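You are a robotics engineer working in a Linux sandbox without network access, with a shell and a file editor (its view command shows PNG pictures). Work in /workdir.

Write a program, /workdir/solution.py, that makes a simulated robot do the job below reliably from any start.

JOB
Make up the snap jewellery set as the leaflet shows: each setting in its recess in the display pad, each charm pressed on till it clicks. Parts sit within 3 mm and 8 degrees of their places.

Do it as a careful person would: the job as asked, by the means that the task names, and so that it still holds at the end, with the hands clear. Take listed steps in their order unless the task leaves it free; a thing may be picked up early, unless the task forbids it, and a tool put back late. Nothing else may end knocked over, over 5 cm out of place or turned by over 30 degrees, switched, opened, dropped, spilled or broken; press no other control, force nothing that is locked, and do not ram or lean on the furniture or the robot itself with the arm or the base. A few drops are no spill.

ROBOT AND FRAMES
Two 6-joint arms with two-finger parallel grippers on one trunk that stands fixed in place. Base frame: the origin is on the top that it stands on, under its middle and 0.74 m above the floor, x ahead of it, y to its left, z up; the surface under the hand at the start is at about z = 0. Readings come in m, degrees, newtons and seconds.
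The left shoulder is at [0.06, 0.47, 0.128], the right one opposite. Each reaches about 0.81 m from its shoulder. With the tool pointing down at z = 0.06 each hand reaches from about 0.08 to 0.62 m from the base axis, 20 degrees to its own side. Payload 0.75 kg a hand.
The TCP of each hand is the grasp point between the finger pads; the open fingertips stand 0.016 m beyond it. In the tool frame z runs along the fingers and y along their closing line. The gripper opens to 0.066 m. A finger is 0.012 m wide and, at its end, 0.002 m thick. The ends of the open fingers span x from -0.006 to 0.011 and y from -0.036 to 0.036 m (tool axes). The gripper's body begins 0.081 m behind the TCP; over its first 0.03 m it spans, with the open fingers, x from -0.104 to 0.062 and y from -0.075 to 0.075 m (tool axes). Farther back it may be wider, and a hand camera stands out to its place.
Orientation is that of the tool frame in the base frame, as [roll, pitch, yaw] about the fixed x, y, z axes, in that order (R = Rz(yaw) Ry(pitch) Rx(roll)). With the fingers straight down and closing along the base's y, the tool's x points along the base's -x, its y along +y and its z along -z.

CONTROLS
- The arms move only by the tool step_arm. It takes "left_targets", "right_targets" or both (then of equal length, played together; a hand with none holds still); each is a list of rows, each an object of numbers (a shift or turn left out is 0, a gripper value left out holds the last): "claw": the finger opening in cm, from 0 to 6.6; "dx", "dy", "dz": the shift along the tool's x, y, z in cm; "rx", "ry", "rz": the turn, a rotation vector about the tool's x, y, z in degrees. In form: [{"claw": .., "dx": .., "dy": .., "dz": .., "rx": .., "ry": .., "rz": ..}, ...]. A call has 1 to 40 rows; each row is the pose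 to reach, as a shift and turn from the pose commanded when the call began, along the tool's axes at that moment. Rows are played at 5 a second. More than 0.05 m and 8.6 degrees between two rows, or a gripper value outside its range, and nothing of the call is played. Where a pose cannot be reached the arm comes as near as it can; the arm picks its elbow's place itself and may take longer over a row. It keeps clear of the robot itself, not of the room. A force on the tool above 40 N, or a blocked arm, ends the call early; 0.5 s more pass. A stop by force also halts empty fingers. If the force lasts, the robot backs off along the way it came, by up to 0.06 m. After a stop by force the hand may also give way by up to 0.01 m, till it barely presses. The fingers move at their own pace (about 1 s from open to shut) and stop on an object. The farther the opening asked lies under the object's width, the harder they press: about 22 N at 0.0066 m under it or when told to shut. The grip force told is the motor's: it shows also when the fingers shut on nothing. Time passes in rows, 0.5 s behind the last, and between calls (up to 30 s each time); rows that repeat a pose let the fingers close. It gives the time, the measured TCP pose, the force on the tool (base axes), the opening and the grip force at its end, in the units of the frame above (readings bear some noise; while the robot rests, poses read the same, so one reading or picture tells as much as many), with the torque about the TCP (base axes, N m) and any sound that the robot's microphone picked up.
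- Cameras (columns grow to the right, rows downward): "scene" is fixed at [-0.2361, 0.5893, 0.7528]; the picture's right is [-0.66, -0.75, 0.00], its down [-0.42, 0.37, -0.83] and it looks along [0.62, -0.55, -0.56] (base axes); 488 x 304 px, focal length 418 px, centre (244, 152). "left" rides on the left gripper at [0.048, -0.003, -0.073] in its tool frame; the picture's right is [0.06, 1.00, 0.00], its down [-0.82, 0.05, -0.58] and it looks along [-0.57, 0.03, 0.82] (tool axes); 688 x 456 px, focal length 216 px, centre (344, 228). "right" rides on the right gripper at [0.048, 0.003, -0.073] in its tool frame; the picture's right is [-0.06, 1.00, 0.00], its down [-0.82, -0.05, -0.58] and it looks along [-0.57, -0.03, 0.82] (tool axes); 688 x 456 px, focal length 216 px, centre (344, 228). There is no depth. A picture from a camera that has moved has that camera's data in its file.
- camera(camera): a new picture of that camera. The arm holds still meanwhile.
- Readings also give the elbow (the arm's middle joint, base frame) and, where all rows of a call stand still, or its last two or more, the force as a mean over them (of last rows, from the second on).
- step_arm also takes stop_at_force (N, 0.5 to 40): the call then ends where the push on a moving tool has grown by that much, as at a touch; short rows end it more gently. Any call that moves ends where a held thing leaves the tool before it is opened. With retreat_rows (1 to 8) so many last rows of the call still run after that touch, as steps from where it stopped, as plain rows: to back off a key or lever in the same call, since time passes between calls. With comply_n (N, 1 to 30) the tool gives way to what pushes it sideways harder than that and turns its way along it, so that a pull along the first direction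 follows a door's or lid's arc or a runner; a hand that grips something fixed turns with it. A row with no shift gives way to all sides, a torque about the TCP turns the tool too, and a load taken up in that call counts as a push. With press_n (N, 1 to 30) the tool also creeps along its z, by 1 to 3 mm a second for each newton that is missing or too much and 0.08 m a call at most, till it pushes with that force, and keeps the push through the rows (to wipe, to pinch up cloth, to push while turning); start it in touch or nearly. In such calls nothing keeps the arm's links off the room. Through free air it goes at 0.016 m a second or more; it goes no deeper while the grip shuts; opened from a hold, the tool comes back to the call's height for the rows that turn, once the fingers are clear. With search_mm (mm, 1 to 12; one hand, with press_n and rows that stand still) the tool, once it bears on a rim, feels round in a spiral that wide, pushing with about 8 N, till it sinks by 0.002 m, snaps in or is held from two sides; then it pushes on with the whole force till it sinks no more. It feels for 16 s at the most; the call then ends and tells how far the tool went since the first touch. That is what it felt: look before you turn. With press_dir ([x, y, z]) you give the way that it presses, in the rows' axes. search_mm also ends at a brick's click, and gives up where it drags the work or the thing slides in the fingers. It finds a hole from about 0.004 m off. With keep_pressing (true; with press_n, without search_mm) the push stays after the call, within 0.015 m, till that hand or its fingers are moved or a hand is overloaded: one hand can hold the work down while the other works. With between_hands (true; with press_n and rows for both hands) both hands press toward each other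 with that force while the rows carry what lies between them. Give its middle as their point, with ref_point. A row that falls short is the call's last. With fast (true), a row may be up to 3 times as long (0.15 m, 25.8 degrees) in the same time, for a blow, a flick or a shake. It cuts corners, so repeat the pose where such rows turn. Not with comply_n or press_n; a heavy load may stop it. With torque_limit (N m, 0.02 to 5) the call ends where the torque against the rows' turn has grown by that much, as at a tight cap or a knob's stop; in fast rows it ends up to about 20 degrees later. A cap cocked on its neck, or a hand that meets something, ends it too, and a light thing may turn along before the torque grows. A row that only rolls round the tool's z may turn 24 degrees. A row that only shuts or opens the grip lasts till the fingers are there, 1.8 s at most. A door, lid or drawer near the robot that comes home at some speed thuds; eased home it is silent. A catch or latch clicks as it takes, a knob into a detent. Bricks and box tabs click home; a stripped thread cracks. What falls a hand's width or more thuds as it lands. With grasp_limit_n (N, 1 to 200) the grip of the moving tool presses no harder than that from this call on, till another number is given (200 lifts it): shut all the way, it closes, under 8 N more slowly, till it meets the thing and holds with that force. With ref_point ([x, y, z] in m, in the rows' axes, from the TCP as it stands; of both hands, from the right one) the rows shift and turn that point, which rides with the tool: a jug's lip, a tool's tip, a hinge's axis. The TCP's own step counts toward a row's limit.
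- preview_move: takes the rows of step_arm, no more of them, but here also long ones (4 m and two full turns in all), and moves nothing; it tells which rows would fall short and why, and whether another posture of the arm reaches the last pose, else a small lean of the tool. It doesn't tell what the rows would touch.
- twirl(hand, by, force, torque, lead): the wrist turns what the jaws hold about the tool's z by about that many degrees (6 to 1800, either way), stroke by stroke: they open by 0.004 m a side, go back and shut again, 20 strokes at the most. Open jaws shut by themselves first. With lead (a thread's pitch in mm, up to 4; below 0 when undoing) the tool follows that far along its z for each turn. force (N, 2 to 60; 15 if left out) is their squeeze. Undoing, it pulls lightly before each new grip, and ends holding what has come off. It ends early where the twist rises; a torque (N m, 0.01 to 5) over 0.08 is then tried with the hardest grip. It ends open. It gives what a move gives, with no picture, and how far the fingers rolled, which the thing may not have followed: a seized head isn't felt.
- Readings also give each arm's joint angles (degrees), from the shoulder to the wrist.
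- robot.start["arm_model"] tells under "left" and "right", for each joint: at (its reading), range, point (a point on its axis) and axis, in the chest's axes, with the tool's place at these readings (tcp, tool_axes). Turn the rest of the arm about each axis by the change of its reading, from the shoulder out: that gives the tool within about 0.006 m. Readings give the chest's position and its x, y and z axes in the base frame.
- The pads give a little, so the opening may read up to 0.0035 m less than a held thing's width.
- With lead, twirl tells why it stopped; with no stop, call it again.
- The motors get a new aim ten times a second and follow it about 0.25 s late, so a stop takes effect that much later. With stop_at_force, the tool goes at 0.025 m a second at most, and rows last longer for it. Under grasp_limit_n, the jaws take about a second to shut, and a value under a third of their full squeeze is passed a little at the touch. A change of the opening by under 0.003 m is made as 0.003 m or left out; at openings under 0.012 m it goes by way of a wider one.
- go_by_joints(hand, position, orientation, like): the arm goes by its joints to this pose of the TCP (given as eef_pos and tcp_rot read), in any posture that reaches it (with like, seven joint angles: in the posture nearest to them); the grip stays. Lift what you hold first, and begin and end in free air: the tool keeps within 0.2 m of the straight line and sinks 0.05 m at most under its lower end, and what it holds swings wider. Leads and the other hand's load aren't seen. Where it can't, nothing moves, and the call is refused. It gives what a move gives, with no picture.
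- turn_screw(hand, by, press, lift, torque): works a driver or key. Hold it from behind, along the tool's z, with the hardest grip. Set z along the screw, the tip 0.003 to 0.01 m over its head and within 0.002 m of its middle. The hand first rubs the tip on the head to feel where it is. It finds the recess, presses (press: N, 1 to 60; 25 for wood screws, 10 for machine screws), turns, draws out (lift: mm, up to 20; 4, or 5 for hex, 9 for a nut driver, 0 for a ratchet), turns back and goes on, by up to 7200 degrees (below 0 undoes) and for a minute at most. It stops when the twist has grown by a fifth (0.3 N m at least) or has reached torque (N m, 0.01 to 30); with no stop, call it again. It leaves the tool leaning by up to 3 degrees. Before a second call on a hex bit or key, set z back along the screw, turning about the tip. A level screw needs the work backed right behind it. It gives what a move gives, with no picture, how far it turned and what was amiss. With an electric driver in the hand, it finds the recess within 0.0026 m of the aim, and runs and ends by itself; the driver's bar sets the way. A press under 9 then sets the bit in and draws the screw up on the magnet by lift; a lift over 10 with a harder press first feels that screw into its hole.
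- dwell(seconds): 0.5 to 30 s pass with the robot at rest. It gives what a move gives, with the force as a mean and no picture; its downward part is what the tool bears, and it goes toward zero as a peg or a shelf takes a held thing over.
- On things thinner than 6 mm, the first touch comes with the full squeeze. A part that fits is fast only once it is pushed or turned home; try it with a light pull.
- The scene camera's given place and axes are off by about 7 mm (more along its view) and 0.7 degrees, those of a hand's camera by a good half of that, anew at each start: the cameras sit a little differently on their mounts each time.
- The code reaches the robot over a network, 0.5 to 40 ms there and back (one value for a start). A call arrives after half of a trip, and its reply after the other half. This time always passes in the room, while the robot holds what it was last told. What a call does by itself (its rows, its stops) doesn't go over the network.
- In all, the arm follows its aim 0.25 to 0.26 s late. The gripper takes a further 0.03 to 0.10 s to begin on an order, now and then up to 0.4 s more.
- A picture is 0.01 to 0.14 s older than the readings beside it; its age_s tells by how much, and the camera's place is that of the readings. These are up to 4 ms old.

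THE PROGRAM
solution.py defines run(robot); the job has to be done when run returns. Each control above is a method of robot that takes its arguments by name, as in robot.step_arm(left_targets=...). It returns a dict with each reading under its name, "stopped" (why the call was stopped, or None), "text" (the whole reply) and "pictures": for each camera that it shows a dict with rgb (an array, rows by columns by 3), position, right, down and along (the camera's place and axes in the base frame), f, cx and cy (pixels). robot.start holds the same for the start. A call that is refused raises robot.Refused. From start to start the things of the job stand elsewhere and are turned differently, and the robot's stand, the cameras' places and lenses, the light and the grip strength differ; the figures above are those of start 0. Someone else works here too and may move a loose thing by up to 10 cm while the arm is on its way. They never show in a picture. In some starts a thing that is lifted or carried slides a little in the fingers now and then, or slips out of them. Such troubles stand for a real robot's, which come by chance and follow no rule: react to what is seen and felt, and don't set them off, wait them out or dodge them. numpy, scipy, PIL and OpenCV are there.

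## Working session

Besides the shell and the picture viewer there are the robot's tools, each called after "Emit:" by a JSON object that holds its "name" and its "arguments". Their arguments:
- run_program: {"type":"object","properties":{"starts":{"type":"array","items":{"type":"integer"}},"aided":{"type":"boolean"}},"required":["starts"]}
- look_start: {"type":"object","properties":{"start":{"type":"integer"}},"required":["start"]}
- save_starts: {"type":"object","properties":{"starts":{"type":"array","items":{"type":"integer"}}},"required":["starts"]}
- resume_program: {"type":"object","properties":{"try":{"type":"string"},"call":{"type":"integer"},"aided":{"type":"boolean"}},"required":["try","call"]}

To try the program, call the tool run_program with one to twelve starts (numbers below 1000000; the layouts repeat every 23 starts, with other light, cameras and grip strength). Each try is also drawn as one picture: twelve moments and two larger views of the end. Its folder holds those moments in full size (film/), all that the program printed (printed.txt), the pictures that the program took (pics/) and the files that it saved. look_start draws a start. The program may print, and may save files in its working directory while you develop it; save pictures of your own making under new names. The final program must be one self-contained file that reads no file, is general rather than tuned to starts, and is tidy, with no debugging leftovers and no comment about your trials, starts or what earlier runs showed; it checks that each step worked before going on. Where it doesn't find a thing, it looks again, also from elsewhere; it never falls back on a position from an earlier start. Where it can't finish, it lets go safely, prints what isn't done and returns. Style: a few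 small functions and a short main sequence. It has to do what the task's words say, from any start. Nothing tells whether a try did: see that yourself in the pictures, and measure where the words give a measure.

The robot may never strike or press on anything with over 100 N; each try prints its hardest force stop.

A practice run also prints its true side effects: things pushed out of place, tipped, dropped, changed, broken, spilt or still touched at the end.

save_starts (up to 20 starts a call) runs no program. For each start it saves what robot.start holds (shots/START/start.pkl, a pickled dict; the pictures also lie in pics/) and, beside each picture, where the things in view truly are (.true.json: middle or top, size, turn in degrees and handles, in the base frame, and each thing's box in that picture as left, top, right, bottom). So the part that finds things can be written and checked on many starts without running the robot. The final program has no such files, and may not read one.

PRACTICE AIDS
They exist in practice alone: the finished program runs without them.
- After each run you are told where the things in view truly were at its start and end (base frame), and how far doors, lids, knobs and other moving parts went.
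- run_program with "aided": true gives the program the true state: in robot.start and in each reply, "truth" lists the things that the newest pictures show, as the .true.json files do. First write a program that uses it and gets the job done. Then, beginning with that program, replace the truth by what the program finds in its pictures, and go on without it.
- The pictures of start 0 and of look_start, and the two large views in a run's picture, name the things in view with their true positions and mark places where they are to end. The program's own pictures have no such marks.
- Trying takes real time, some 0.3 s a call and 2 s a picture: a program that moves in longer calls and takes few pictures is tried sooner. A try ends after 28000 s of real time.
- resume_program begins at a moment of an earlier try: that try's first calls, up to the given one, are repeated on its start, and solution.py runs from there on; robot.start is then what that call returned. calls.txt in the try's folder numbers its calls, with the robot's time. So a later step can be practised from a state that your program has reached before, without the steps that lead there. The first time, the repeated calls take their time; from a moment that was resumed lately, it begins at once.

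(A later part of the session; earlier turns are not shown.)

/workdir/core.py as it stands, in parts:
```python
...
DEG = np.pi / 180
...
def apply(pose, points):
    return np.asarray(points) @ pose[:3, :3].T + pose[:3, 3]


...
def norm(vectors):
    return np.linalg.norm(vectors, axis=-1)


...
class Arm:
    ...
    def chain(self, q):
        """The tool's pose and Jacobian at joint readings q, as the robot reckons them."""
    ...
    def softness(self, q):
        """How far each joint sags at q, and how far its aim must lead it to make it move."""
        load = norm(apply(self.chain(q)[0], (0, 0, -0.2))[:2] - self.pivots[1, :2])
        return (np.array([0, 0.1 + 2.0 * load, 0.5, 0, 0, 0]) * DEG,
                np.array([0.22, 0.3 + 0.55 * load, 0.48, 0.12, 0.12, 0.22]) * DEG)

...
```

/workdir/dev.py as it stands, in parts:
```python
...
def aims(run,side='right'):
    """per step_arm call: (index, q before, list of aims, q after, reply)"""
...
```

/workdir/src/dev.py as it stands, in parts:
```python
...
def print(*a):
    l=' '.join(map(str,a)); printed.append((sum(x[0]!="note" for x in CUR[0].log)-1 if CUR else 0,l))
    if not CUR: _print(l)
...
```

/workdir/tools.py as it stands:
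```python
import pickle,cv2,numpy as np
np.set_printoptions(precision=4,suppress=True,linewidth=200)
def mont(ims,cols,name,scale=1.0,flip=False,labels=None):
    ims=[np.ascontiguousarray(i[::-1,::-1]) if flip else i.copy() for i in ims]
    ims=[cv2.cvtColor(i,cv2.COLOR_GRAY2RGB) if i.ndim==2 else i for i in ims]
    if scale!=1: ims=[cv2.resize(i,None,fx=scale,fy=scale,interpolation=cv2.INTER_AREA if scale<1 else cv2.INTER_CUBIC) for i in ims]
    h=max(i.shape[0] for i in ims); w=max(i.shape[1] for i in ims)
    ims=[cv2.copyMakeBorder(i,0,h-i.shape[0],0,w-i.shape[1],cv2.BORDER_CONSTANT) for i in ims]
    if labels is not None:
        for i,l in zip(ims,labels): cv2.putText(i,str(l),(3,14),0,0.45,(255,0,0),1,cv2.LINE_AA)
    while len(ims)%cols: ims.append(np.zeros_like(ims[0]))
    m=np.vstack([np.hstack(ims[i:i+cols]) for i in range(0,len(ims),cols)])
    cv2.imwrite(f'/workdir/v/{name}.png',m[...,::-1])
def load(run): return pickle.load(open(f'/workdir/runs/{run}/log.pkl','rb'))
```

```bash
cd /workdir && cat > t20.py <<'EOF'
from dev import *
np.set_printoptions(precision=2,floatmode='fixed',sign=' ')
ALL=[]
for run in('011_start0','011_start23','012_start1','012_start2','012_start3','012_start6','012_start8'):
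    A,O=aims(run); X=[]
    for i,q0,As,q,r in O:
        if len(As)>=6 and norm(As[-1]-As[-3])<1e-6 and abs(r['right_contact_force'][2])<3.5 and not r['stopped']:
            d=As[-3]-As[-5]; P,J=A.chain(q); w=apply(P,(0,0,-0.2)); el=np.array(r['right_elbow'])
            X.append(np.r_[(q-As[-1])/DEG,np.where(abs(d)>0.5*DEG,np.sign(d),0),norm(w[:2]-A.pivots[1,:2]),norm(w[:2]-el[:2]),J[2,4],J[2,3],np.cos(q[5]),np.sin(q[5]),r['right_grip_width']])
    X=np.array(X); ALL.append(X); out=[]
    for j in range(6):
        k=X[:,6+j]!=0; M=np.c_[np.ones(k.sum()),-X[k,6+j]]; c=np.linalg.lstsq(M,X[k,j],rcond=None)[0]; out.append(f'{c[0]:5.2f} {c[1]:4.2f} ({(X[k,j]-M@c).std():.2f})')
    print(run,len(X),' | '.join(out))
X=np.vstack(ALL)
for j,cols in((0,[12]),(1,[12,14]),(2,[13,14]),(3,[15,17]),(4,[14,16]),(5,[17])):
    k=X[:,6+j]!=0; s=-X[k,6+j]; M=np.c_[np.ones(k.sum()),X[k][:,cols],s,s*X[k,cols[0]]]; c=np.linalg.lstsq(M,X[k,j],rcond=None)[0]; print(j,cols,c,(X[k,j]-M@c).std().round(2),X[k][:,cols].mean(0),X[k][:,cols].std(0))
EOF
python t20.py
```

```text
011_start0 83 -0.02 0.22 (0.21) |  0.95 0.55 (0.36) |  0.49 0.47 (0.28) | -0.02 0.24 (0.17) |  0.05 0.14 (0.22) |  0.03 0.37 (0.17)
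011_start23 35 -0.00 0.18 (0.19) |  1.01 0.55 (0.31) |  0.55 0.41 (0.39) | -0.01 0.25 (0.11) | -0.01 0.06 (0.31) | -0.06 0.30 (0.21)
012_start1 114  0.10 0.22 (0.14) |  0.98 0.48 (0.36) |  0.57 0.47 (0.28) | -0.02 0.17 (0.16) |  0.03 0.10 (0.22) | -0.08 0.29 (0.17)
012_start2 147  0.02 0.17 (0.25) |  1.03 0.60 (0.35) |  0.53 0.43 (0.43) | -0.05 0.16 (0.15) |  0.08 0.09 (0.31) |  0.01 0.39 (0.19)
012_start3 125  0.05 0.22 (0.19) |  1.08 0.53 (0.41) |  0.41 0.37 (0.39) |  0.01 0.17 (0.14) |  0.08 0.04 (0.27) | -0.06 0.33 (0.19)
012_start6 210 -0.01 0.21 (0.19) |  0.78 0.49 (0.45) |  0.77 0.40 (0.49) |  0.01 0.14 (0.15) | -0.07 0.13 (0.31) | -0.13 0.26 (0.22)
012_start8 118  0.02 0.21 (0.15) |  0.98 0.58 (0.26) |  0.52 0.48 (0.21) |  0.05 0.15 (0.05) |  0.05 0.10 (0.21) |  0.01 0.37 (0.21)
0 [12] [-0.29  0.73  0.48 -0.62] 0.17 [ 0.43] [ 0.09]
1 [12, 14] [-0.33  3.10 -0.46 -0.04  1.56] 0.23 [ 0.43 -0.00] [ 0.09  0.03]
2 [13, 14] [-0.03  2.05 -1.02  0.46 -0.13] 0.4 [ 0.29 -0.00] [ 0.01  0.03]
3 [15, 17] [-0.01 -3.21 -0.01  0.14 -0.82] 0.14 [ 0.01  0.01] [ 0.02  0.66]
4 [14, 16] [ 0.04 -1.27 -0.04  0.09 -0.45] 0.28 [-0.01  0.69] [ 0.03  0.43]
5 [17] [-0.05 -0.01  0.32 -0.02] 0.21 [ 0.09] [ 0.58]
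```

```bash
cd /workdir && cat > t21.py <<'EOF'
from dev import *
np.set_printoptions(precision=2,floatmode='fixed',sign=' ')
for run in('012_start6','012_start2'):
    A,O=aims(run); X=[]
    for i,q0,As,q,r in O:
        if len(As)>=6 and norm(As[-1]-As[-3])<1e-6 and abs(r['right_contact_force'][2])<3.5 and not r['stopped']:
            d=As[-3]-As[-5]; s=np.where(abs(d)>0.5*DEG,np.sign(d),np.nan); sag,lead=A.softness(q)
            X.append(np.r_[i,(q-As[-1]-sag+s*lead)/DEG])
    X=np.array(X)
    for ch in np.array_split(X,10): print(int(ch[0,0]),np.nanmean(ch[:,1:],0),np.nanstd(ch[:,1:],0))
    print([i for i,l in enumerate([l for l in load(run) if l[0]!='note']) if l[0]=='go_by_joints'])
L=[l for l in load('012_start2') if l[0]!='note']
print(L[69][2]['text'][-900:])
EOF
python t21.py 2>/dev/null
```

```text
2 [ 0.05  0.05  0.01 -0.01 -0.06 -0.04] [ 0.14  0.36  0.78  0.11  0.43  0.23]
44 [ 0.03 -0.07  0.35 -0.00  0.06 -0.12] [ 0.19  0.34  0.33  0.09  0.24  0.13]
114 [ 0.09 -0.12  0.28  0.01 -0.10 -0.14] [ 0.14  0.40  0.66  0.10  0.37  0.15]
152 [ 0.01 -0.05  0.40 -0.10 -0.09 -0.08] [ 0.11  0.21  0.35  0.15  0.25  0.17]
189 [ 0.04 -0.11  0.26  0.11 -0.09  0.03] [ 0.07  0.19  0.23  0.16  0.23  0.18]
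224 [-0.22 -0.12  0.20 -0.04  0.02 -0.28] [ 0.00  0.17  0.24  0.14  0.26  0.10]
258 [-0.08  0.01 -0.02  0.09 -0.04 -0.19] [ 0.17  0.34  0.37  0.19  0.26  0.26]
292 [-0.04 -0.28  0.47  0.06 -0.17 -0.06] [ 0.24  0.30  0.48  0.10  0.32  0.17]
334 [ 0.04 -0.24  0.28   nan -0.15 -0.20] [ 0.15  0.29  0.37   nan  0.26  0.25]
376 [-0.08 -0.21  0.28  0.03 -0.03 -0.30] [ 0.21  0.28  0.35  0.13  0.31  0.26]
[1, 45]
4 [ 0.04  0.06  0.17  0.04 -0.04 -0.10] [ 0.25  0.28  0.40  0.25  0.35  0.24]
34 [ 0.03  0.04 -0.05  0.06  0.25 -0.01] [ 0.36  0.32  0.58  0.14  0.40  0.23]
96 [ 0.21 -0.11  0.34  0.01 -0.14  0.06] [ 0.28  0.25  0.44  0.05  0.27  0.25]
124 [-0.09 -0.01 -0.02 -0.04  0.12 -0.11] [ 0.24  0.23  0.37  0.21  0.24  0.29]
157 [-0.08  0.14 -0.14 -0.16  0.10 -0.03] [ 0.16  0.29  0.40  0.09  0.27  0.29]
183 [-0.02 -0.05  0.05 -0.00  0.15 -0.04] [ 0.19  0.24  0.22  0.03  0.19  0.18]
210 [-0.10  0.11 -0.17 -0.14  0.21  0.17] [ 0.19  0.30  0.29  0.07  0.21  0.21]
239 [ 0.18 -0.05  0.08 -0.14 -0.09 -0.17] [ 0.00  0.36  0.34  0.06  0.21  0.12]
264 [-0.02  0.06  0.00  0.11  0.10  0.05] [ 0.15  0.20  0.23  0.00  0.21  0.26]
291 [ 0.06  0.06 -0.01   nan  0.05  0.01] [ 0.13  0.25  0.48   nan  0.34  0.19]
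[1, 3, 70]
clock: 129.3
left_eef_pos: [0.5028, 0.0564, 0.0804]
left_tcp_rot: [176.5, 16.2, 178.9]
left_contact_force: [-4.8, 5.3, -0.2]
left_mean force: [-4.75, 5.01, -0.81]
left_torque: [-0.05, 0.03, -0.04]
left_grip_width: 0.0659
left_grip_force: 0.0
left_joint angles: [47.7, 52.7, 0.0, 35.5, -14.2, 83.3, 47.6]
left_elbow: [0.245, 0.267, 0.2621]
right_eef_pos: [0.3913, -0.4695, 0.205]
right_tcp_rot: [-179.9, 0.1, -179.7]
right_contact_force: [2.8, -0.6, 0.6]
right_mean force: [2.45, 0.13, 0.69]
right_torque: [-0.03, 0.03, 0.04]
right_grip_width: 0.0659
right_grip_force: 0.0
right_joint angles: [0.1, -5.1, 0.0, 100.3, -0.1, 84.8, -0.2]
right_elbow: [0.093, -0.47, 0.432]
left joints allow a turn about the tool's z of: [220.0, -120.0]
chest position: [-0.0, 0.0, 0.1281]
chest axes: [[1.0, 0.0, 0.0], [0.0, 1.0, 0.0], [0.0, 0.0, 1.0]]
```

```bash
cd /workdir && ls && wc -l src/*.py && cat build.sh && cat src/a_base.py src/b_arm.py
```

```text
al.py
ba0.pkl
build.sh
cams.py
core.py
data.pkl
dev.py
e1.pkl
e1.py
e2.pkl
e2.py
e3.py
e4.pkl
e4.py
e5.py
e6.py
e7.py
e8.py
f1.py
f2.py
f3.py
fing.pkl
fitpad.py
fitshape.py
fric.py
lay.py
m1.py
m2.py
m3.py
mkdata.py
mont.py
pics
runs
shots
solution.py
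src
start0
t1.py
t10.py
t11.py
t12.py
t13.py
t14.py
t15.py
t16.py
t17.py
t18.py
t19.py
t2.py
t20.py
t21.py
t3.py
t4.py
t5.py
t6.py
t7.py
t8.py
t9.py
tools.py
v
x_common.py
x_phys.py
x_survey.py
   83 src/a_base.py
  199 src/b_arm.py
   94 src/c_view.py
  138 src/d_pad.py
   36 src/dev.py
   60 src/e_room.py
   89 src/f_find.py
   84 src/g_bench.py
  115 src/h_move.py
  152 src/i_pick.py
  180 src/j_job.py
 1230 total
#!/bin/bash
cd /workdir; cat src/[a-z]_*.py > core.py; cat core.py $1 src/dev.py > solution.py; python -c "import solution"
"""Make up the snap jewellery set: five settings into the display pad, twelve charms on top."""
from collections import Counter, namedtuple

import cv2
import numpy as np
from scipy.spatial.transform import Rotation

MM = 0.001
DEG = np.pi / 180


class Mishap(Exception):
    """A step did not work out, so the part has to be found and tried again."""


# ---------------------------------------------------------------- geometry

def frame(shift=(0, 0, 0), turn=(0, 0, 0)):
    """A 4x4 pose from a shift and a rotation vector."""
    pose = np.eye(4)
    pose[:3, :3] = cv2.Rodrigues(np.array(turn, float))[0]
    pose[:3, 3] = shift
    return pose


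def flat(x, y, z=0.0, yaw=0.0):
    return frame((x, y, z), (0, 0, yaw))


def from_axes(position, axes):
    pose = frame(position)
    pose[:3, :3] = Rotation.from_matrix(np.transpose(axes)).as_matrix()
    return pose


def inverse(pose):
    return np.linalg.inv(pose)


def apply(pose, points):
    return np.asarray(points) @ pose[:3, :3].T + pose[:3, 3]


def turn_of(pose):
    return Rotation.from_matrix(pose[:3, :3]).as_rotvec()


def yaw_of(pose):
    return np.arctan2(pose[1, 0], pose[0, 0])


def wrap(angle):
    return (angle + np.pi) % (2 * np.pi) - np.pi


def norm(vectors):
    return np.linalg.norm(vectors, axis=-1)


def raised(pose, height):
    return frame((0, 0, height)) @ pose


def level(pose, height):
    return flat(pose[0, 3], pose[1, 3], height, yaw_of(pose))


def tool_pose(point, heading, lean=0.0, side=0.0):
    """Fingers down at a point, the camera facing `heading`, the fingers leant toward it."""
    return flat(*point, heading) @ frame(turn=(side, 0, 0)) @ frame(turn=(0, np.pi - lean, 0))


def robust_fit(residuals, x, spread, scale):
    """Least squares that discounts residuals above `scale`, with a prior of `spread` about zero."""
    for _ in range(4):
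        r = residuals(x)
        slopes = np.stack([residuals(x + 1e-6 * unit) - r for unit in np.eye(len(x))]) / 1e-6
        weighted = slopes / (1 + (r / scale) ** 2)
        x = x - np.linalg.solve(weighted @ slopes.T + np.diag(spread ** -2.0),
                                weighted @ r + x / spread ** 2)
    return x


# ---------------------------------------------------------------- the arms

JOINTS = [0, 1, 3, 4, 5, 6]
OPEN = 0.066
PADS = np.array([1.5, 0, 16.5]) * MM  # the middle of the fingertips' ends, in the tool frame
STIFFNESS = np.array([1, 2, 1.5, 1, 1, 1])  # of the joints, relative to each other
# How far joint zeros (6), camera mount (shift, turn) and arm base (shift, turn) may be off.
ERROR_SPREAD = np.r_[[2 * DEG] * 6, 2 * MM, 2 * MM, 8 * MM, [0.3 * DEG] * 3,
                     0.03, 0.03, 0.01, [0.5 * DEG] * 3]


class Arm:
    """One arm: its kinematics, its measured errors, and moves that allow for sag and friction."""

    def __init__(self, robot, side):
        self.robot, self.side = robot, side
        start, model = robot.start, robot.start["arm_model"][side]
        chest = from_axes(start["chest position"], start["chest axes"])
        axes = np.array(model["axis"])[JOINTS] @ chest[:3, :3].T
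        self.axes = axes / norm(axes)[:, None]
        self.pivots = apply(chest, model["point"])[JOINTS]
        self.home = np.radians(model["at"])[JOINTS]
        self.limits = np.radians(model["range"])[JOINTS]
        self.tool = chest @ from_axes(model["tcp"], model["tool_axes"])
        self.errors, self.calibrated = np.zeros(len(ERROR_SPREAD)), False
        self.q, self.load, self.snapped = self.home, None, False
        self.read(start)
        self.mount = inverse(self.chain(self.q)[0]) @ camera_pose(start["pictures"][side])
        self.aim, self.anchored = self.q - self.softness(self.q)[0], False

    def chain(self, q):
        """The tool's pose and Jacobian at joint readings q, as the robot reckons them."""
        pose, axes, pivots = np.eye(4), [], []
        for axis, pivot, angle in zip(self.axes, self.pivots, q - self.home):
            axes.append(pose[:3, :3] @ axis)
            pivots.append(apply(pose, pivot))
            step = frame(turn=axis * angle)
            step[:3, 3] = pivot - step[:3, :3] @ pivot
            pose = pose @ step
        pose = pose @ self.tool
        return pose, np.c_[np.cross(axes, pose[:3, 3] - pivots), axes].T

    def unchain(self, goal, q):
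        """The joint readings near q that give the pose `goal`, or None."""
        for _ in range(25):
            pose, jacobian = self.chain(q)
            miss = np.r_[goal[:3, 3] - pose[:3, 3], turn_of(goal @ inverse(pose))]
            if norm(miss) < 1e-6:
                return q
            step = np.linalg.solve(jacobian.T @ jacobian + 1e-7 * np.eye(6), jacobian.T @ miss)
            q = q + step * min(1, 0.6 / np.abs(step).max())
        return None

    def base(self):
        return frame(self.errors[12:15], self.errors[15:])

    def tcp(self, q=None):
        """Where the tool truly is at joint readings q."""
        return self.base() @ self.chain((self.q if q is None else q) + self.errors[:6])[0]

    def eye(self):
        """The camera's true pose in the tool frame."""
        return self.mount @ frame(self.errors[6:9], self.errors[9:12])

    def solve(self, pose):
        """The joint readings (elbow up, wrist bent down) that truly give `pose`, or None."""
        goal = inverse(self.base()) @ pose
        wrist = apply(goal, (0, 0, -0.2)) - self.pivots[1]
        if not 0.2 < norm(wrist) < 0.595:
            return None
        bearing = np.arctan2(wrist[1], wrist[0])
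        roll = wrap(bearing - yaw_of(goal) - np.pi)
        q = self.unchain(goal, np.array([bearing, 0.3, 1.5, 0, 1.3, roll]))
        if q is None:
            return None
        q = q - self.errors[:6]
        inside = (q > self.limits[:, 0] + 4 * DEG) & (q < self.limits[:, 1] - 4 * DEG)
        return q if inside.all() and q[4] > 12 * DEG and abs(q[3]) < 80 * DEG else None

    def read(self, reply):
        pose = frame(reply[self.side + "_eef_pos"])
        pose[:3, :3] = Rotation.from_euler("xyz", reply[self.side + "_tcp_rot"], True).as_matrix()
        rough = np.radians(reply[self.side + "_joint angles"])[JOINTS]
        fine = self.unchain(pose, rough)
        self.q = rough if fine is None else fine
        self.width = reply[self.side + "_grip_width"]
        self.push = reply[self.side + "_contact_force"][2]
        self.snapped |= any(sound in str(reply.get("heard")) for sound in ("snap", "click"))

    def softness(self, q):
        """How far each joint sags at q, and how far its aim must lead it to make it move."""
        load = norm(apply(self.chain(q)[0], (0, 0, -0.2))[:2] - self.pivots[1, :2])
        return (np.array([0, 0.1 + 2.0 * load, 0.5, 0, 0, 0]) * DEG,
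                np.array([0.22, 0.3 + 0.55 * load, 0.48, 0.12, 0.12, 0.22]) * DEG)

    def anchor(self):
        """In free air, command the pose that the arm is in, so that its aim is known exactly."""
        self.aim = self.q - self.softness(self.q)[0]
        pose = self.chain(self.aim)[0]
        angles = Rotation.from_matrix(pose[:3, :3]).as_euler("xyz", True)
        self.read(self.robot.go_by_joints(
            hand=self.side, position=pose[:3, 3].tolist(), orientation=angles.tolist(),
            like=np.insert(np.degrees(self.aim), 2, 0).tolist()))
        self.anchored = True

    def rows(self, aims, claw=None):
        origin, rows = inverse(self.chain(self.aim)[0]), []
        for aim in aims:
            step = origin @ self.chain(aim)[0]
            values = np.r_[step[:3, 3] * 100, np.degrees(turn_of(step))].tolist()
            rows.append(dict(zip(("dx", "dy", "dz", "rx", "ry", "rz"), values)))
            if claw is not None:
                rows[-1]["claw"] = float(min(claw, OPEN) * 100)
        return {self.side + "_targets": rows}

    def play(self, aims, claw=None):
        """Run the motors through a list of joint aims; returns the robot's reply."""
        reply = self.robot.step_arm(**self.rows(aims, claw))
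        self.aim = aims[-1]
        self.read(reply)
        if reply["stopped"]:
            self.aim, self.anchored = self.q - self.softness(self.q)[0], False
            raise Mishap("the move was stopped: " + reply["stopped"])
        return reply

    def move(self, *path, claw=None, pace=0.04):
        """Go through postures, at most `pace` metres a row, and come to rest at the last."""
        corners = [self.aim]
        for here, goal in zip((self.q, *path), path):
            sag, lead = self.softness(goal)
            corners.append(goal - sag + lead * np.clip((goal - here) / (0.2 * DEG), -1, 1))
        way = np.vstack([np.linspace(a, b, 6, endpoint=False) for a, b in zip(corners, corners[1:])]
                        + [corners[-1]])
        poses = [self.chain(q)[0] for q in way]
        steps = [inverse(a) @ b for a, b in zip(poses, poses[1:])]
        time = np.cumsum([0] + [max(norm(s[:3, 3]) / pace, norm(turn_of(s)) / (8 * DEG), 1e-6)
                                for s in steps])
        ticks = np.linspace(0, time[-1], int(time[-1]) + 2)[1:]
        aims = list(np.transpose([np.interp(ticks, time, joint) for joint in way.T]))
        aims += [corners[-1]] * 2
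        for first in range(0, len(aims), 40):
            self.play(aims[first:first + 40], claw)

    def grip(self, claw):
        """Let the joints rest where they are, then set the fingers."""
        rest = self.q - self.softness(self.q)[0]
        self.play([rest])
        self.play([rest] * 3, claw)

    def landing(self, point):
        """The posture that brings the TCP to `point` by the shoulder and two wrist joints alone."""
        q, free = self.q.copy(), [1, 3, 4]
        for _ in range(3):
            jacobian = self.base()[:3, :3] @ self.chain(q + self.errors[:6])[1][:3]
            q[free] += np.linalg.solve(jacobian[:, free], point - self.tcp(q)[:3, 3])
        return q

    def line_up(self, pose, height, tolerance, claw=None):
        """Stand `height` above a pose so that lowering the shoulder alone lands on it.

        The joints stick and slip, so the wrist, whose slips are the shortest, is sent back
        and brought up again until it happens to rest within `tolerance`.
        """
        above = self.solve(pose)
        if above is None:
            raise Mishap("the place is out of reach")
        above[1] += height / self.chain(above)[1][2, 1]
        self.move(above, claw=claw, pace=0.015)
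        for _ in range(10):
            miss = (self.landing(pose[:3, 3]) - self.q) * (0, 0, 0, 1, 1, 0)
            miss[5] = turn_of(inverse(self.tcp(self.landing(pose[:3, 3]))) @ pose)[2]
            way = np.sign(miss) * (np.abs(miss) * (0, 0, 0, 0.2, 0.2, 0.05) > tolerance)
            if not way.any():
                break
            aim = self.q - self.softness(self.q)[0] + way * (np.abs(miss) + 0.05 * DEG)
            back = aim - way * np.maximum(np.abs(miss), 0.8 * DEG)
            self.play([back, back, aim, aim, aim])

    def lower(self, point, push=0.0):
        """Lower the shoulder till the TCP is at `point`, aiming `push` metres deeper still."""
        sag, lead = self.softness(self.q)
        aim = self.q - sag
        aim[1] += self.landing(point - (0, 0, push))[1] - self.q[1] + lead[1]
        return self.play(list(np.linspace(self.q - sag, aim, 6)[1:]) + [aim] * 2)

    def press(self, depth):
        """Aim `depth` deeper, sharing it among the joints so that the push stays vertical."""
        jacobian = self.chain(self.q)[1]
        give = jacobian[2] / STIFFNESS
        aim = self.aim - give * depth / (jacobian[2] @ give)
        return self.play([(self.aim + aim) / 2, aim, aim, aim])

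    def look(self):
        picture = self.robot.camera(camera=self.side)["pictures"][self.side]
        fine = self.unchain(camera_pose(picture) @ inverse(self.mount), self.q)
        self.q = self.q if fine is None else fine
        return View(self, picture)
```

```bash
cd /workdir && cat src/c_view.py src/d_pad.py src/e_room.py
```

```text
# ---------------------------------------------------------------- pictures

# The outline of a finger, in the tool frame, from its inner face.
FINGER = np.array([(-19, 1, -55), (-1.5, 0, 16.5), (8, 0, 16.5), (8, 2.5, 16.5),
                   (18, 30, -30), (18, 150, -30), (-19, 150, -55)]) * MM


def camera_pose(picture):
    return from_axes(picture["position"], [picture[k] for k in ("right", "down", "along")])


class View:
    """A hand camera's picture, with the arm's posture at the time."""

    def __init__(self, arm, picture):
        self.arm, self.q, self.width = arm, arm.q, arm.width
        self.rgb = np.asarray(picture["rgb"], np.float32)
        self.tone = cv2.GaussianBlur(np.log(self.rgb + 20), (0, 0), 0.6)
        self.f, self.centre = picture["f"], np.array([picture["cx"], picture["cy"]]) - 0.5
        self.place()

    def place(self):
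        """Work out the camera's pose and what the fingers hide, from the arm's known errors."""
        self.tcp = self.arm.tcp(self.q)
        self.pose = self.tcp @ self.arm.eye()
        free = np.zeros(self.rgb.shape[:2], np.uint8)
        free[1:3 * len(free) // 4, 1:-1] = 1
        for side in (-1, 1):
            finger = (FINGER + (0, self.width / 2, 0)) * (1, side, 1)
            cv2.fillPoly(free, [self.project(apply(self.tcp, finger)).round().astype(np.int32)], 0)
        self.free = cv2.erode(free, np.ones((7, 7))).astype(np.float32)

    def project(self, points, pose=None):
        pose = self.pose if pose is None else pose
        local = (points - pose[:3, 3]) @ pose[:3, :3]
        return local[..., :2] / np.maximum(local[..., 2:], 1e-3) * self.f + self.centre

    def sees(self, points):
        return sample(self.free, self.project(points)) > 0.5

    def profiles(self, points, normals, offsets):
        """Colour slopes across the edges through `points`, at pixel offsets along their normals."""
        pixels = self.project(points)
        along = self.project(points + np.cross((0, 0, 1e-4), normals)) - pixels
        along /= norm(along)[:, None] + 1e-12
        across = along[:, ::-1] * (-1, 1)
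        spots = pixels[:, None] + offsets[:, None] * across[:, None]
        slopes = sum(sample(self.tone, spots + k * along[:, None] + across[:, None] / 2)
                     - sample(self.tone, spots + k * along[:, None] - across[:, None] / 2)
                     for k in (-1, 0, 1)) / 3
        return pixels, across, slopes

    def edges(self, model, pose, reach):
        """Find a model's edges within `reach` pixels: model points, their pixels and normals."""
        points, normals, colours = model(apply(inverse(pose), self.pose[:3, 3]))
        seen = self.sees(apply(pose, points))
        offsets = np.arange(-reach, reach + 0.1, 0.5)
        pixels, across, slopes = self.profiles(apply(pose, points), normals @ pose[:3, :3].T, offsets)
        strength = np.where(colours.any(1)[:, None], np.einsum("nkc,nc->nk", slopes, colours),
                            norm(slopes))
        best = 1 + np.argmax((strength * np.exp(-0.5 * (offsets / reach) ** 2))[:, 1:-1], 1)
        before, peak, after = (strength[np.arange(len(best)), best + k] for k in (-1, 0, 1))
        shift = offsets[best] + 0.25 * (before - after) / np.minimum(before + after - 2 * peak, -1e-6)
        good = seen & (peak > 0.035) & (peak >= before) & (peak >= after)
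        return points[good], (pixels + shift[:, None] * across)[good], across[good], seen.sum()

    def misses(self, edges, pose, camera=None):
        """How many pixels the found edges lie from those of the model at `pose`."""
        points, pixels, across, _ = edges
        return ((self.project(apply(pose, points), camera) - pixels) * across).sum(1)


def sample(image, pixels):
    """The image's values at an array of pixel positions; zero outside it."""
    grid = np.clip(pixels, -9, 9999).astype(np.float32)
    grid = grid.reshape(-1, grid.shape[-2] if grid.ndim > 1 else 1, 2)
    return cv2.remap(image, grid, None, cv2.INTER_LINEAR).reshape(pixels.shape[:-1] + image.shape[2:])


def refine(views, model, pose, spread, reaches):
    """Fit a model's pose to its edges; returns it with the count and share of edges that agree."""
    change = np.zeros(6)
    for reach in reaches:
        found = [view.edges(model, pose @ frame(change[:3], change[3:]), reach) for view in views]

        def misses(x):
            moved = pose @ frame(x[:3], x[3:])
            return np.concatenate([view.misses(e, moved) for view, e in zip(views, found)])
        change = robust_fit(misses, change, np.asarray(spread, float), reach / 5)
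    pixels_per_mm = views[0].f * MM / norm(views[0].pose[:3, 3] - pose[:3, 3])
    count = (np.abs(misses(change)) < max(0.8, 0.6 * pixels_per_mm)).sum()
    return pose @ frame(change[:3], change[3:]), count, count / max(sum(e[3] for e in found), 1)


# ---------------------------------------------------------------- shapes

def hull(*circles):
    """Points and outward normals round the hull of circles (x, y, radius in mm, anticlockwise)."""
    circles = np.array(circles, float)
    ahead = np.roll(circles, -1, 0)
    gaps = ahead - circles
    sides = np.arctan2(gaps[:, 1], gaps[:, 0]) - np.arccos(-gaps[:, 2] / norm(gaps[:, :2]))
    rim = []
    for circle, following, begin, end in zip(circles, ahead, np.roll(sides, 1), sides):
        sweep = (end - begin) % (2 * np.pi)
        rim += [(*circle, begin + t * sweep) for t in spaced(sweep * circle[2])]
        rim += [(*(circle + t * (following - circle)), end)
                for t in spaced(norm(following[:2] - circle[:2]))]
    x, y, radius, angle = np.transpose(rim)
    normals = np.c_[np.cos(angle), np.sin(angle), 0 * x]
    return (np.c_[x, y, 0 * x] + radius[:, None] * normals) * MM, normals


def spaced(length):
    count = int(round(length / 2.5))
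    return (np.arange(count) + 0.5) / max(count, 1)


def mirrored(*circles):
    """A symmetric outline, from circles whose hull gives its half with positive y."""
    points, normals = hull(*circles)
    keep = (points[:, 1] > 0) & (normals[:, 1] > -0.6)
    return tuple(np.vstack([half[keep], half[keep] * (1, -1, 1)]) for half in (points, normals))


def box(x, y):
    return hull((x, y, 0), (-x, y, 0), (-x, -y, 0), (x, -y, 0))


Shape = namedtuple("Shape", "points normals width studs grips")
# In mm; a setting's x runs from its first stud toward its point. `grips` are the places
# along x where the fingers may take it across its width, the best first.
SETTINGS = {
    "slide": Shape(*mirrored((0, 0, 14), (101, 0, 3), (78, 0, 13)), 27.5 * MM,
                   [(0, 0), (26, 0), (52, 0), (78, 0)], (41, 26, 56, 12, 70, 2)),
    "pendant": Shape(*mirrored((0, 0, 14.5), (69.7, 0, 5.1), (52, 0, 12.5)), 28 * MM,
                     [(52, 0), (26, 0), (0, 0)], (27, 14, 42, 2)),
    "heart": Shape(*mirrored((0, 14.5, 14.4), (39, 0, 3), (25, 0, 13)), 57.5 * MM,
                   [(0, -14.5), (0, 14.5), (25, 0)], (0,)),
    "earring": Shape(*mirrored((0, 0, 13), (20.9, 0, 5)), 25.5 * MM, [(0, 0)], (0,)),
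}
CHARM = Shape(*hull((0.01, 0, 9), (0, 0, 9)), 18 * MM, [], (0,))
PLATE, STUD, CHARM_TOP = 8 * MM, 4 * MM, 11 * MM
FELT, RECESS_DEPTH, RECESS_PLAY = 17.5 * MM, 2 * MM, 1.2 * MM
FELT_EDGE = box(80, 110)

# The leaflet, in its order: each setting, its recess on the pad, and its charms (colour, x, y).
LEAFLET = [
    ("slide", flat(52.05 * MM, 6.94 * MM, 0, -np.pi / 2),
     [("pink", 0, 0), ("white", 26, 0), ("blue", 52, 0), ("pink", 78, 0)]),
    ("pendant", flat(-53 * MM, -2.07 * MM), [("pink", 52, 0), ("white", 26, 0), ("green", 0, 0)]),
    ("heart", flat(49.76 * MM, 70.06 * MM, 0, np.pi),
     [("blue", 0, -14.3), ("green", 0, 14.3), ("white", 24.8, 0)]),
    ("earring", flat(-46 * MM, 60 * MM), [("yellow", 0, 0)]),
    ("earring", flat(-46 * MM, -64.2 * MM), [("yellow", 0, 0)]),
]


def shape_of(kind):
    return SETTINGS.get(kind, CHARM)


def setting_model(kind):
    """A setting's silhouette as seen from an eye: its foot on the near side, else its top."""
    points, normals = SETTINGS[kind][:2]

    def model(eye):
        near = ((eye - points) * normals).sum(1, keepdims=True) > 0
        return points + np.where(near, 0.8, 7.7) * (0, 0, MM), normals, 0 * normals
    return model


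def pad_model(recesses):
    """The pad's edges as seen from an eye: points, normals and the colour change across them."""
    bands = [(*FELT_EDGE, 0.8 * MM, 0.3 * MM, (0.7, 0, -0.7))]
    for kind, place, _ in recesses:
        points, normals = SETTINGS[kind][:2]
        bands.append((apply(place, points + RECESS_PLAY * normals), normals @ place[:3, :3].T,
                      -RECESS_DEPTH, 0, (-0.6, -0.6, -0.6)))

    def model(eye):
        parts = []
        for points, normals, far_height, near_height, colour in bands:
            far = ((eye - points) * normals).sum(1) < 0
            lift = np.where(far, far_height, near_height)[:, None] * np.array([0, 0, 1])
            parts.append((points + lift, normals, np.tile(colour, (len(points), 1))))
        return tuple(np.vstack(column) for column in zip(*parts))
    return model


# ---------------------------------------------------------------- calibration

def table_grid(low, high, step, height):
    x, y = np.meshgrid(np.arange(low[0], high[0], step), np.arange(low[1], high[1], step),
                       indexing="ij")
    return np.stack([x, y, np.full_like(x, height)], -1)


def find_pad(view, model, near):
    """Search the picture round `near` for the dark blue felt; returns its pose and the fit."""
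    step = 3 * MM
    grid = table_grid(near[:2, 3] - 0.3, near[:2, 3] + 0.3, step, FELT)
    tone = sample(view.tone, view.project(grid))
    blue = np.clip((tone[..., 2] - tone[..., 0]) * 8, -1, 1) * view.sees(grid)
    patch = table_grid((-0.165, -0.165), (0.166, 0.166), step, 0)
    guesses = []
    for yaw in yaw_of(near) + np.arange(-30, 31, 5) * DEG:
        beyond = (np.abs(apply(flat(0, 0, 0, -yaw), patch))[..., :2] - (0.08, 0.11)).max(-1)
        kernel = np.where(beyond < 0, 1, np.where(beyond < 0.025, -1, 0)).astype(np.float32)
        score = cv2.filter2D(blue, -1, kernel, borderType=cv2.BORDER_CONSTANT)
        guesses.append((score.max(), flat(*grid.reshape(-1, 3)[score.argmax()], yaw)))
    guesses.sort(key=lambda guess: -guess[0])
    fits = [refine([view], model, guess, [0.03] * 3 + [0.1] * 3, (14, 9, 6, 4, 2))
            for _, guess in guesses[:3]]
    return max(fits, key=lambda fit: fit[1])


def fit_errors(arm, sightings, pad):
    """Find the arm's errors from pictures of the pad, each with the edges found in it."""
    def misses(errors):
        arm.errors = errors
        return np.concatenate([view.misses(edges, pad, arm.tcp(view.q) @ arm.eye())
                               for view, edges in sightings])
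    errors = arm.errors
    for scale in (30, 5, 1):
        errors = robust_fit(misses, errors, ERROR_SPREAD / 4, scale)
    miss = np.median(np.abs(misses(errors)))
    for view, _ in sightings:
        view.place()
    return miss


# ---------------------------------------------------------------- room to move

# The furniture, as boxes (pose, half sizes) measured from the pad's place on the bench.
LEAFLET_SLOPE = (0, 36 * DEG, 0)
FURNITURE = [
    (frame((0.17, 0.0, 0), LEAFLET_SLOPE) @ frame((0.05, 0, 0.165)), (0.05, 0.215, 0.165)),
    (frame((0.17, 0.562, 0), LEAFLET_SLOPE) @ frame((0.05, 0, 0.165)), (0.05, 0.215, 0.165)),
    (flat(0.87, 0), (0.5, 2, 2)),
    (flat(0, -0.957), (2, 0.5, 2)),
    (flat(-0.04, 0.347), (0.056, 0.058, 0.045)),
    (flat(0.063, 0.372), (0.012, 0.067, 0.045)),
    (flat(0.118, 0.43), (0.012, 0.042, 0.045)),
    (flat(0, 0.62), (0.17, 0.18, 0.07)),
]


def hand_points(width):
    """Points on the outside of the fingers, the gripper's body and the camera (tool frame)."""
    half = width / 2 / MM
    finger = [(x, half + y, z) for y, z, span in ((1, 16.5, (-2, 3, 8)), (3, 16, (-2, 3, 8)),
                                                  (8, 8, (-3, 3, 10)), (14, 0, (-5, 11)),
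                                                  (35, -30, (-15, 20)), (40, -60, (-25, 25)))
              for x in span]
    body = [(-104, 30, -85), (-104, 30, -115), (-45, 75, -81), (45, 75, -81), (62, 30, -111),
            (75, 25, -70), (45, 25, -60), (45, 45, -200), (-45, 45, -200)]
    points = np.array(finger + body) * MM
    return np.vstack([points, points * (1, -1, 1)])


def octagon(centre, apothem, height):
    return [(flat(centre[0], centre[1], 0, k * np.pi / 4), (apothem, 0.414 * apothem, height))
            for k in range(4)]


def robot_boxes(arms):
    """The robot's own stand and the feet of its arms."""
    base = arms[0].base()
    boxes = octagon(base[:, 3], 0.053, 0.04)
    boxes += [(base, (0.04, 0.04, 0.1)), (base @ flat(-0.04, 0), (0.065, 0.025, 1))]
    for arm in arms:
        centre = apply(base, arm.pivots[1])
        boxes += octagon(centre, 0.102, 0.015) + octagon(centre, 0.072, 0.08)
        boxes += octagon(centre, 0.055, 0.17)
    return boxes


def distances(points, boxes):
    """How far each point is from the nearest of the boxes; negative inside one."""
    least = np.ones(np.shape(points)[:-1])
    for pose, half in boxes:
        beyond = np.abs((points - pose[:3, 3]) @ pose[:3, :3]) - half
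        least = np.minimum(least, norm(np.maximum(beyond, 0)) + np.minimum(beyond.max(-1), 0))
    return least


def clearance(poses, points, boxes):
    """How near the tool's points come to the boxes over several poses."""
    return distances(np.vstack([apply(pose, points) for pose in poses]), boxes).min()
```

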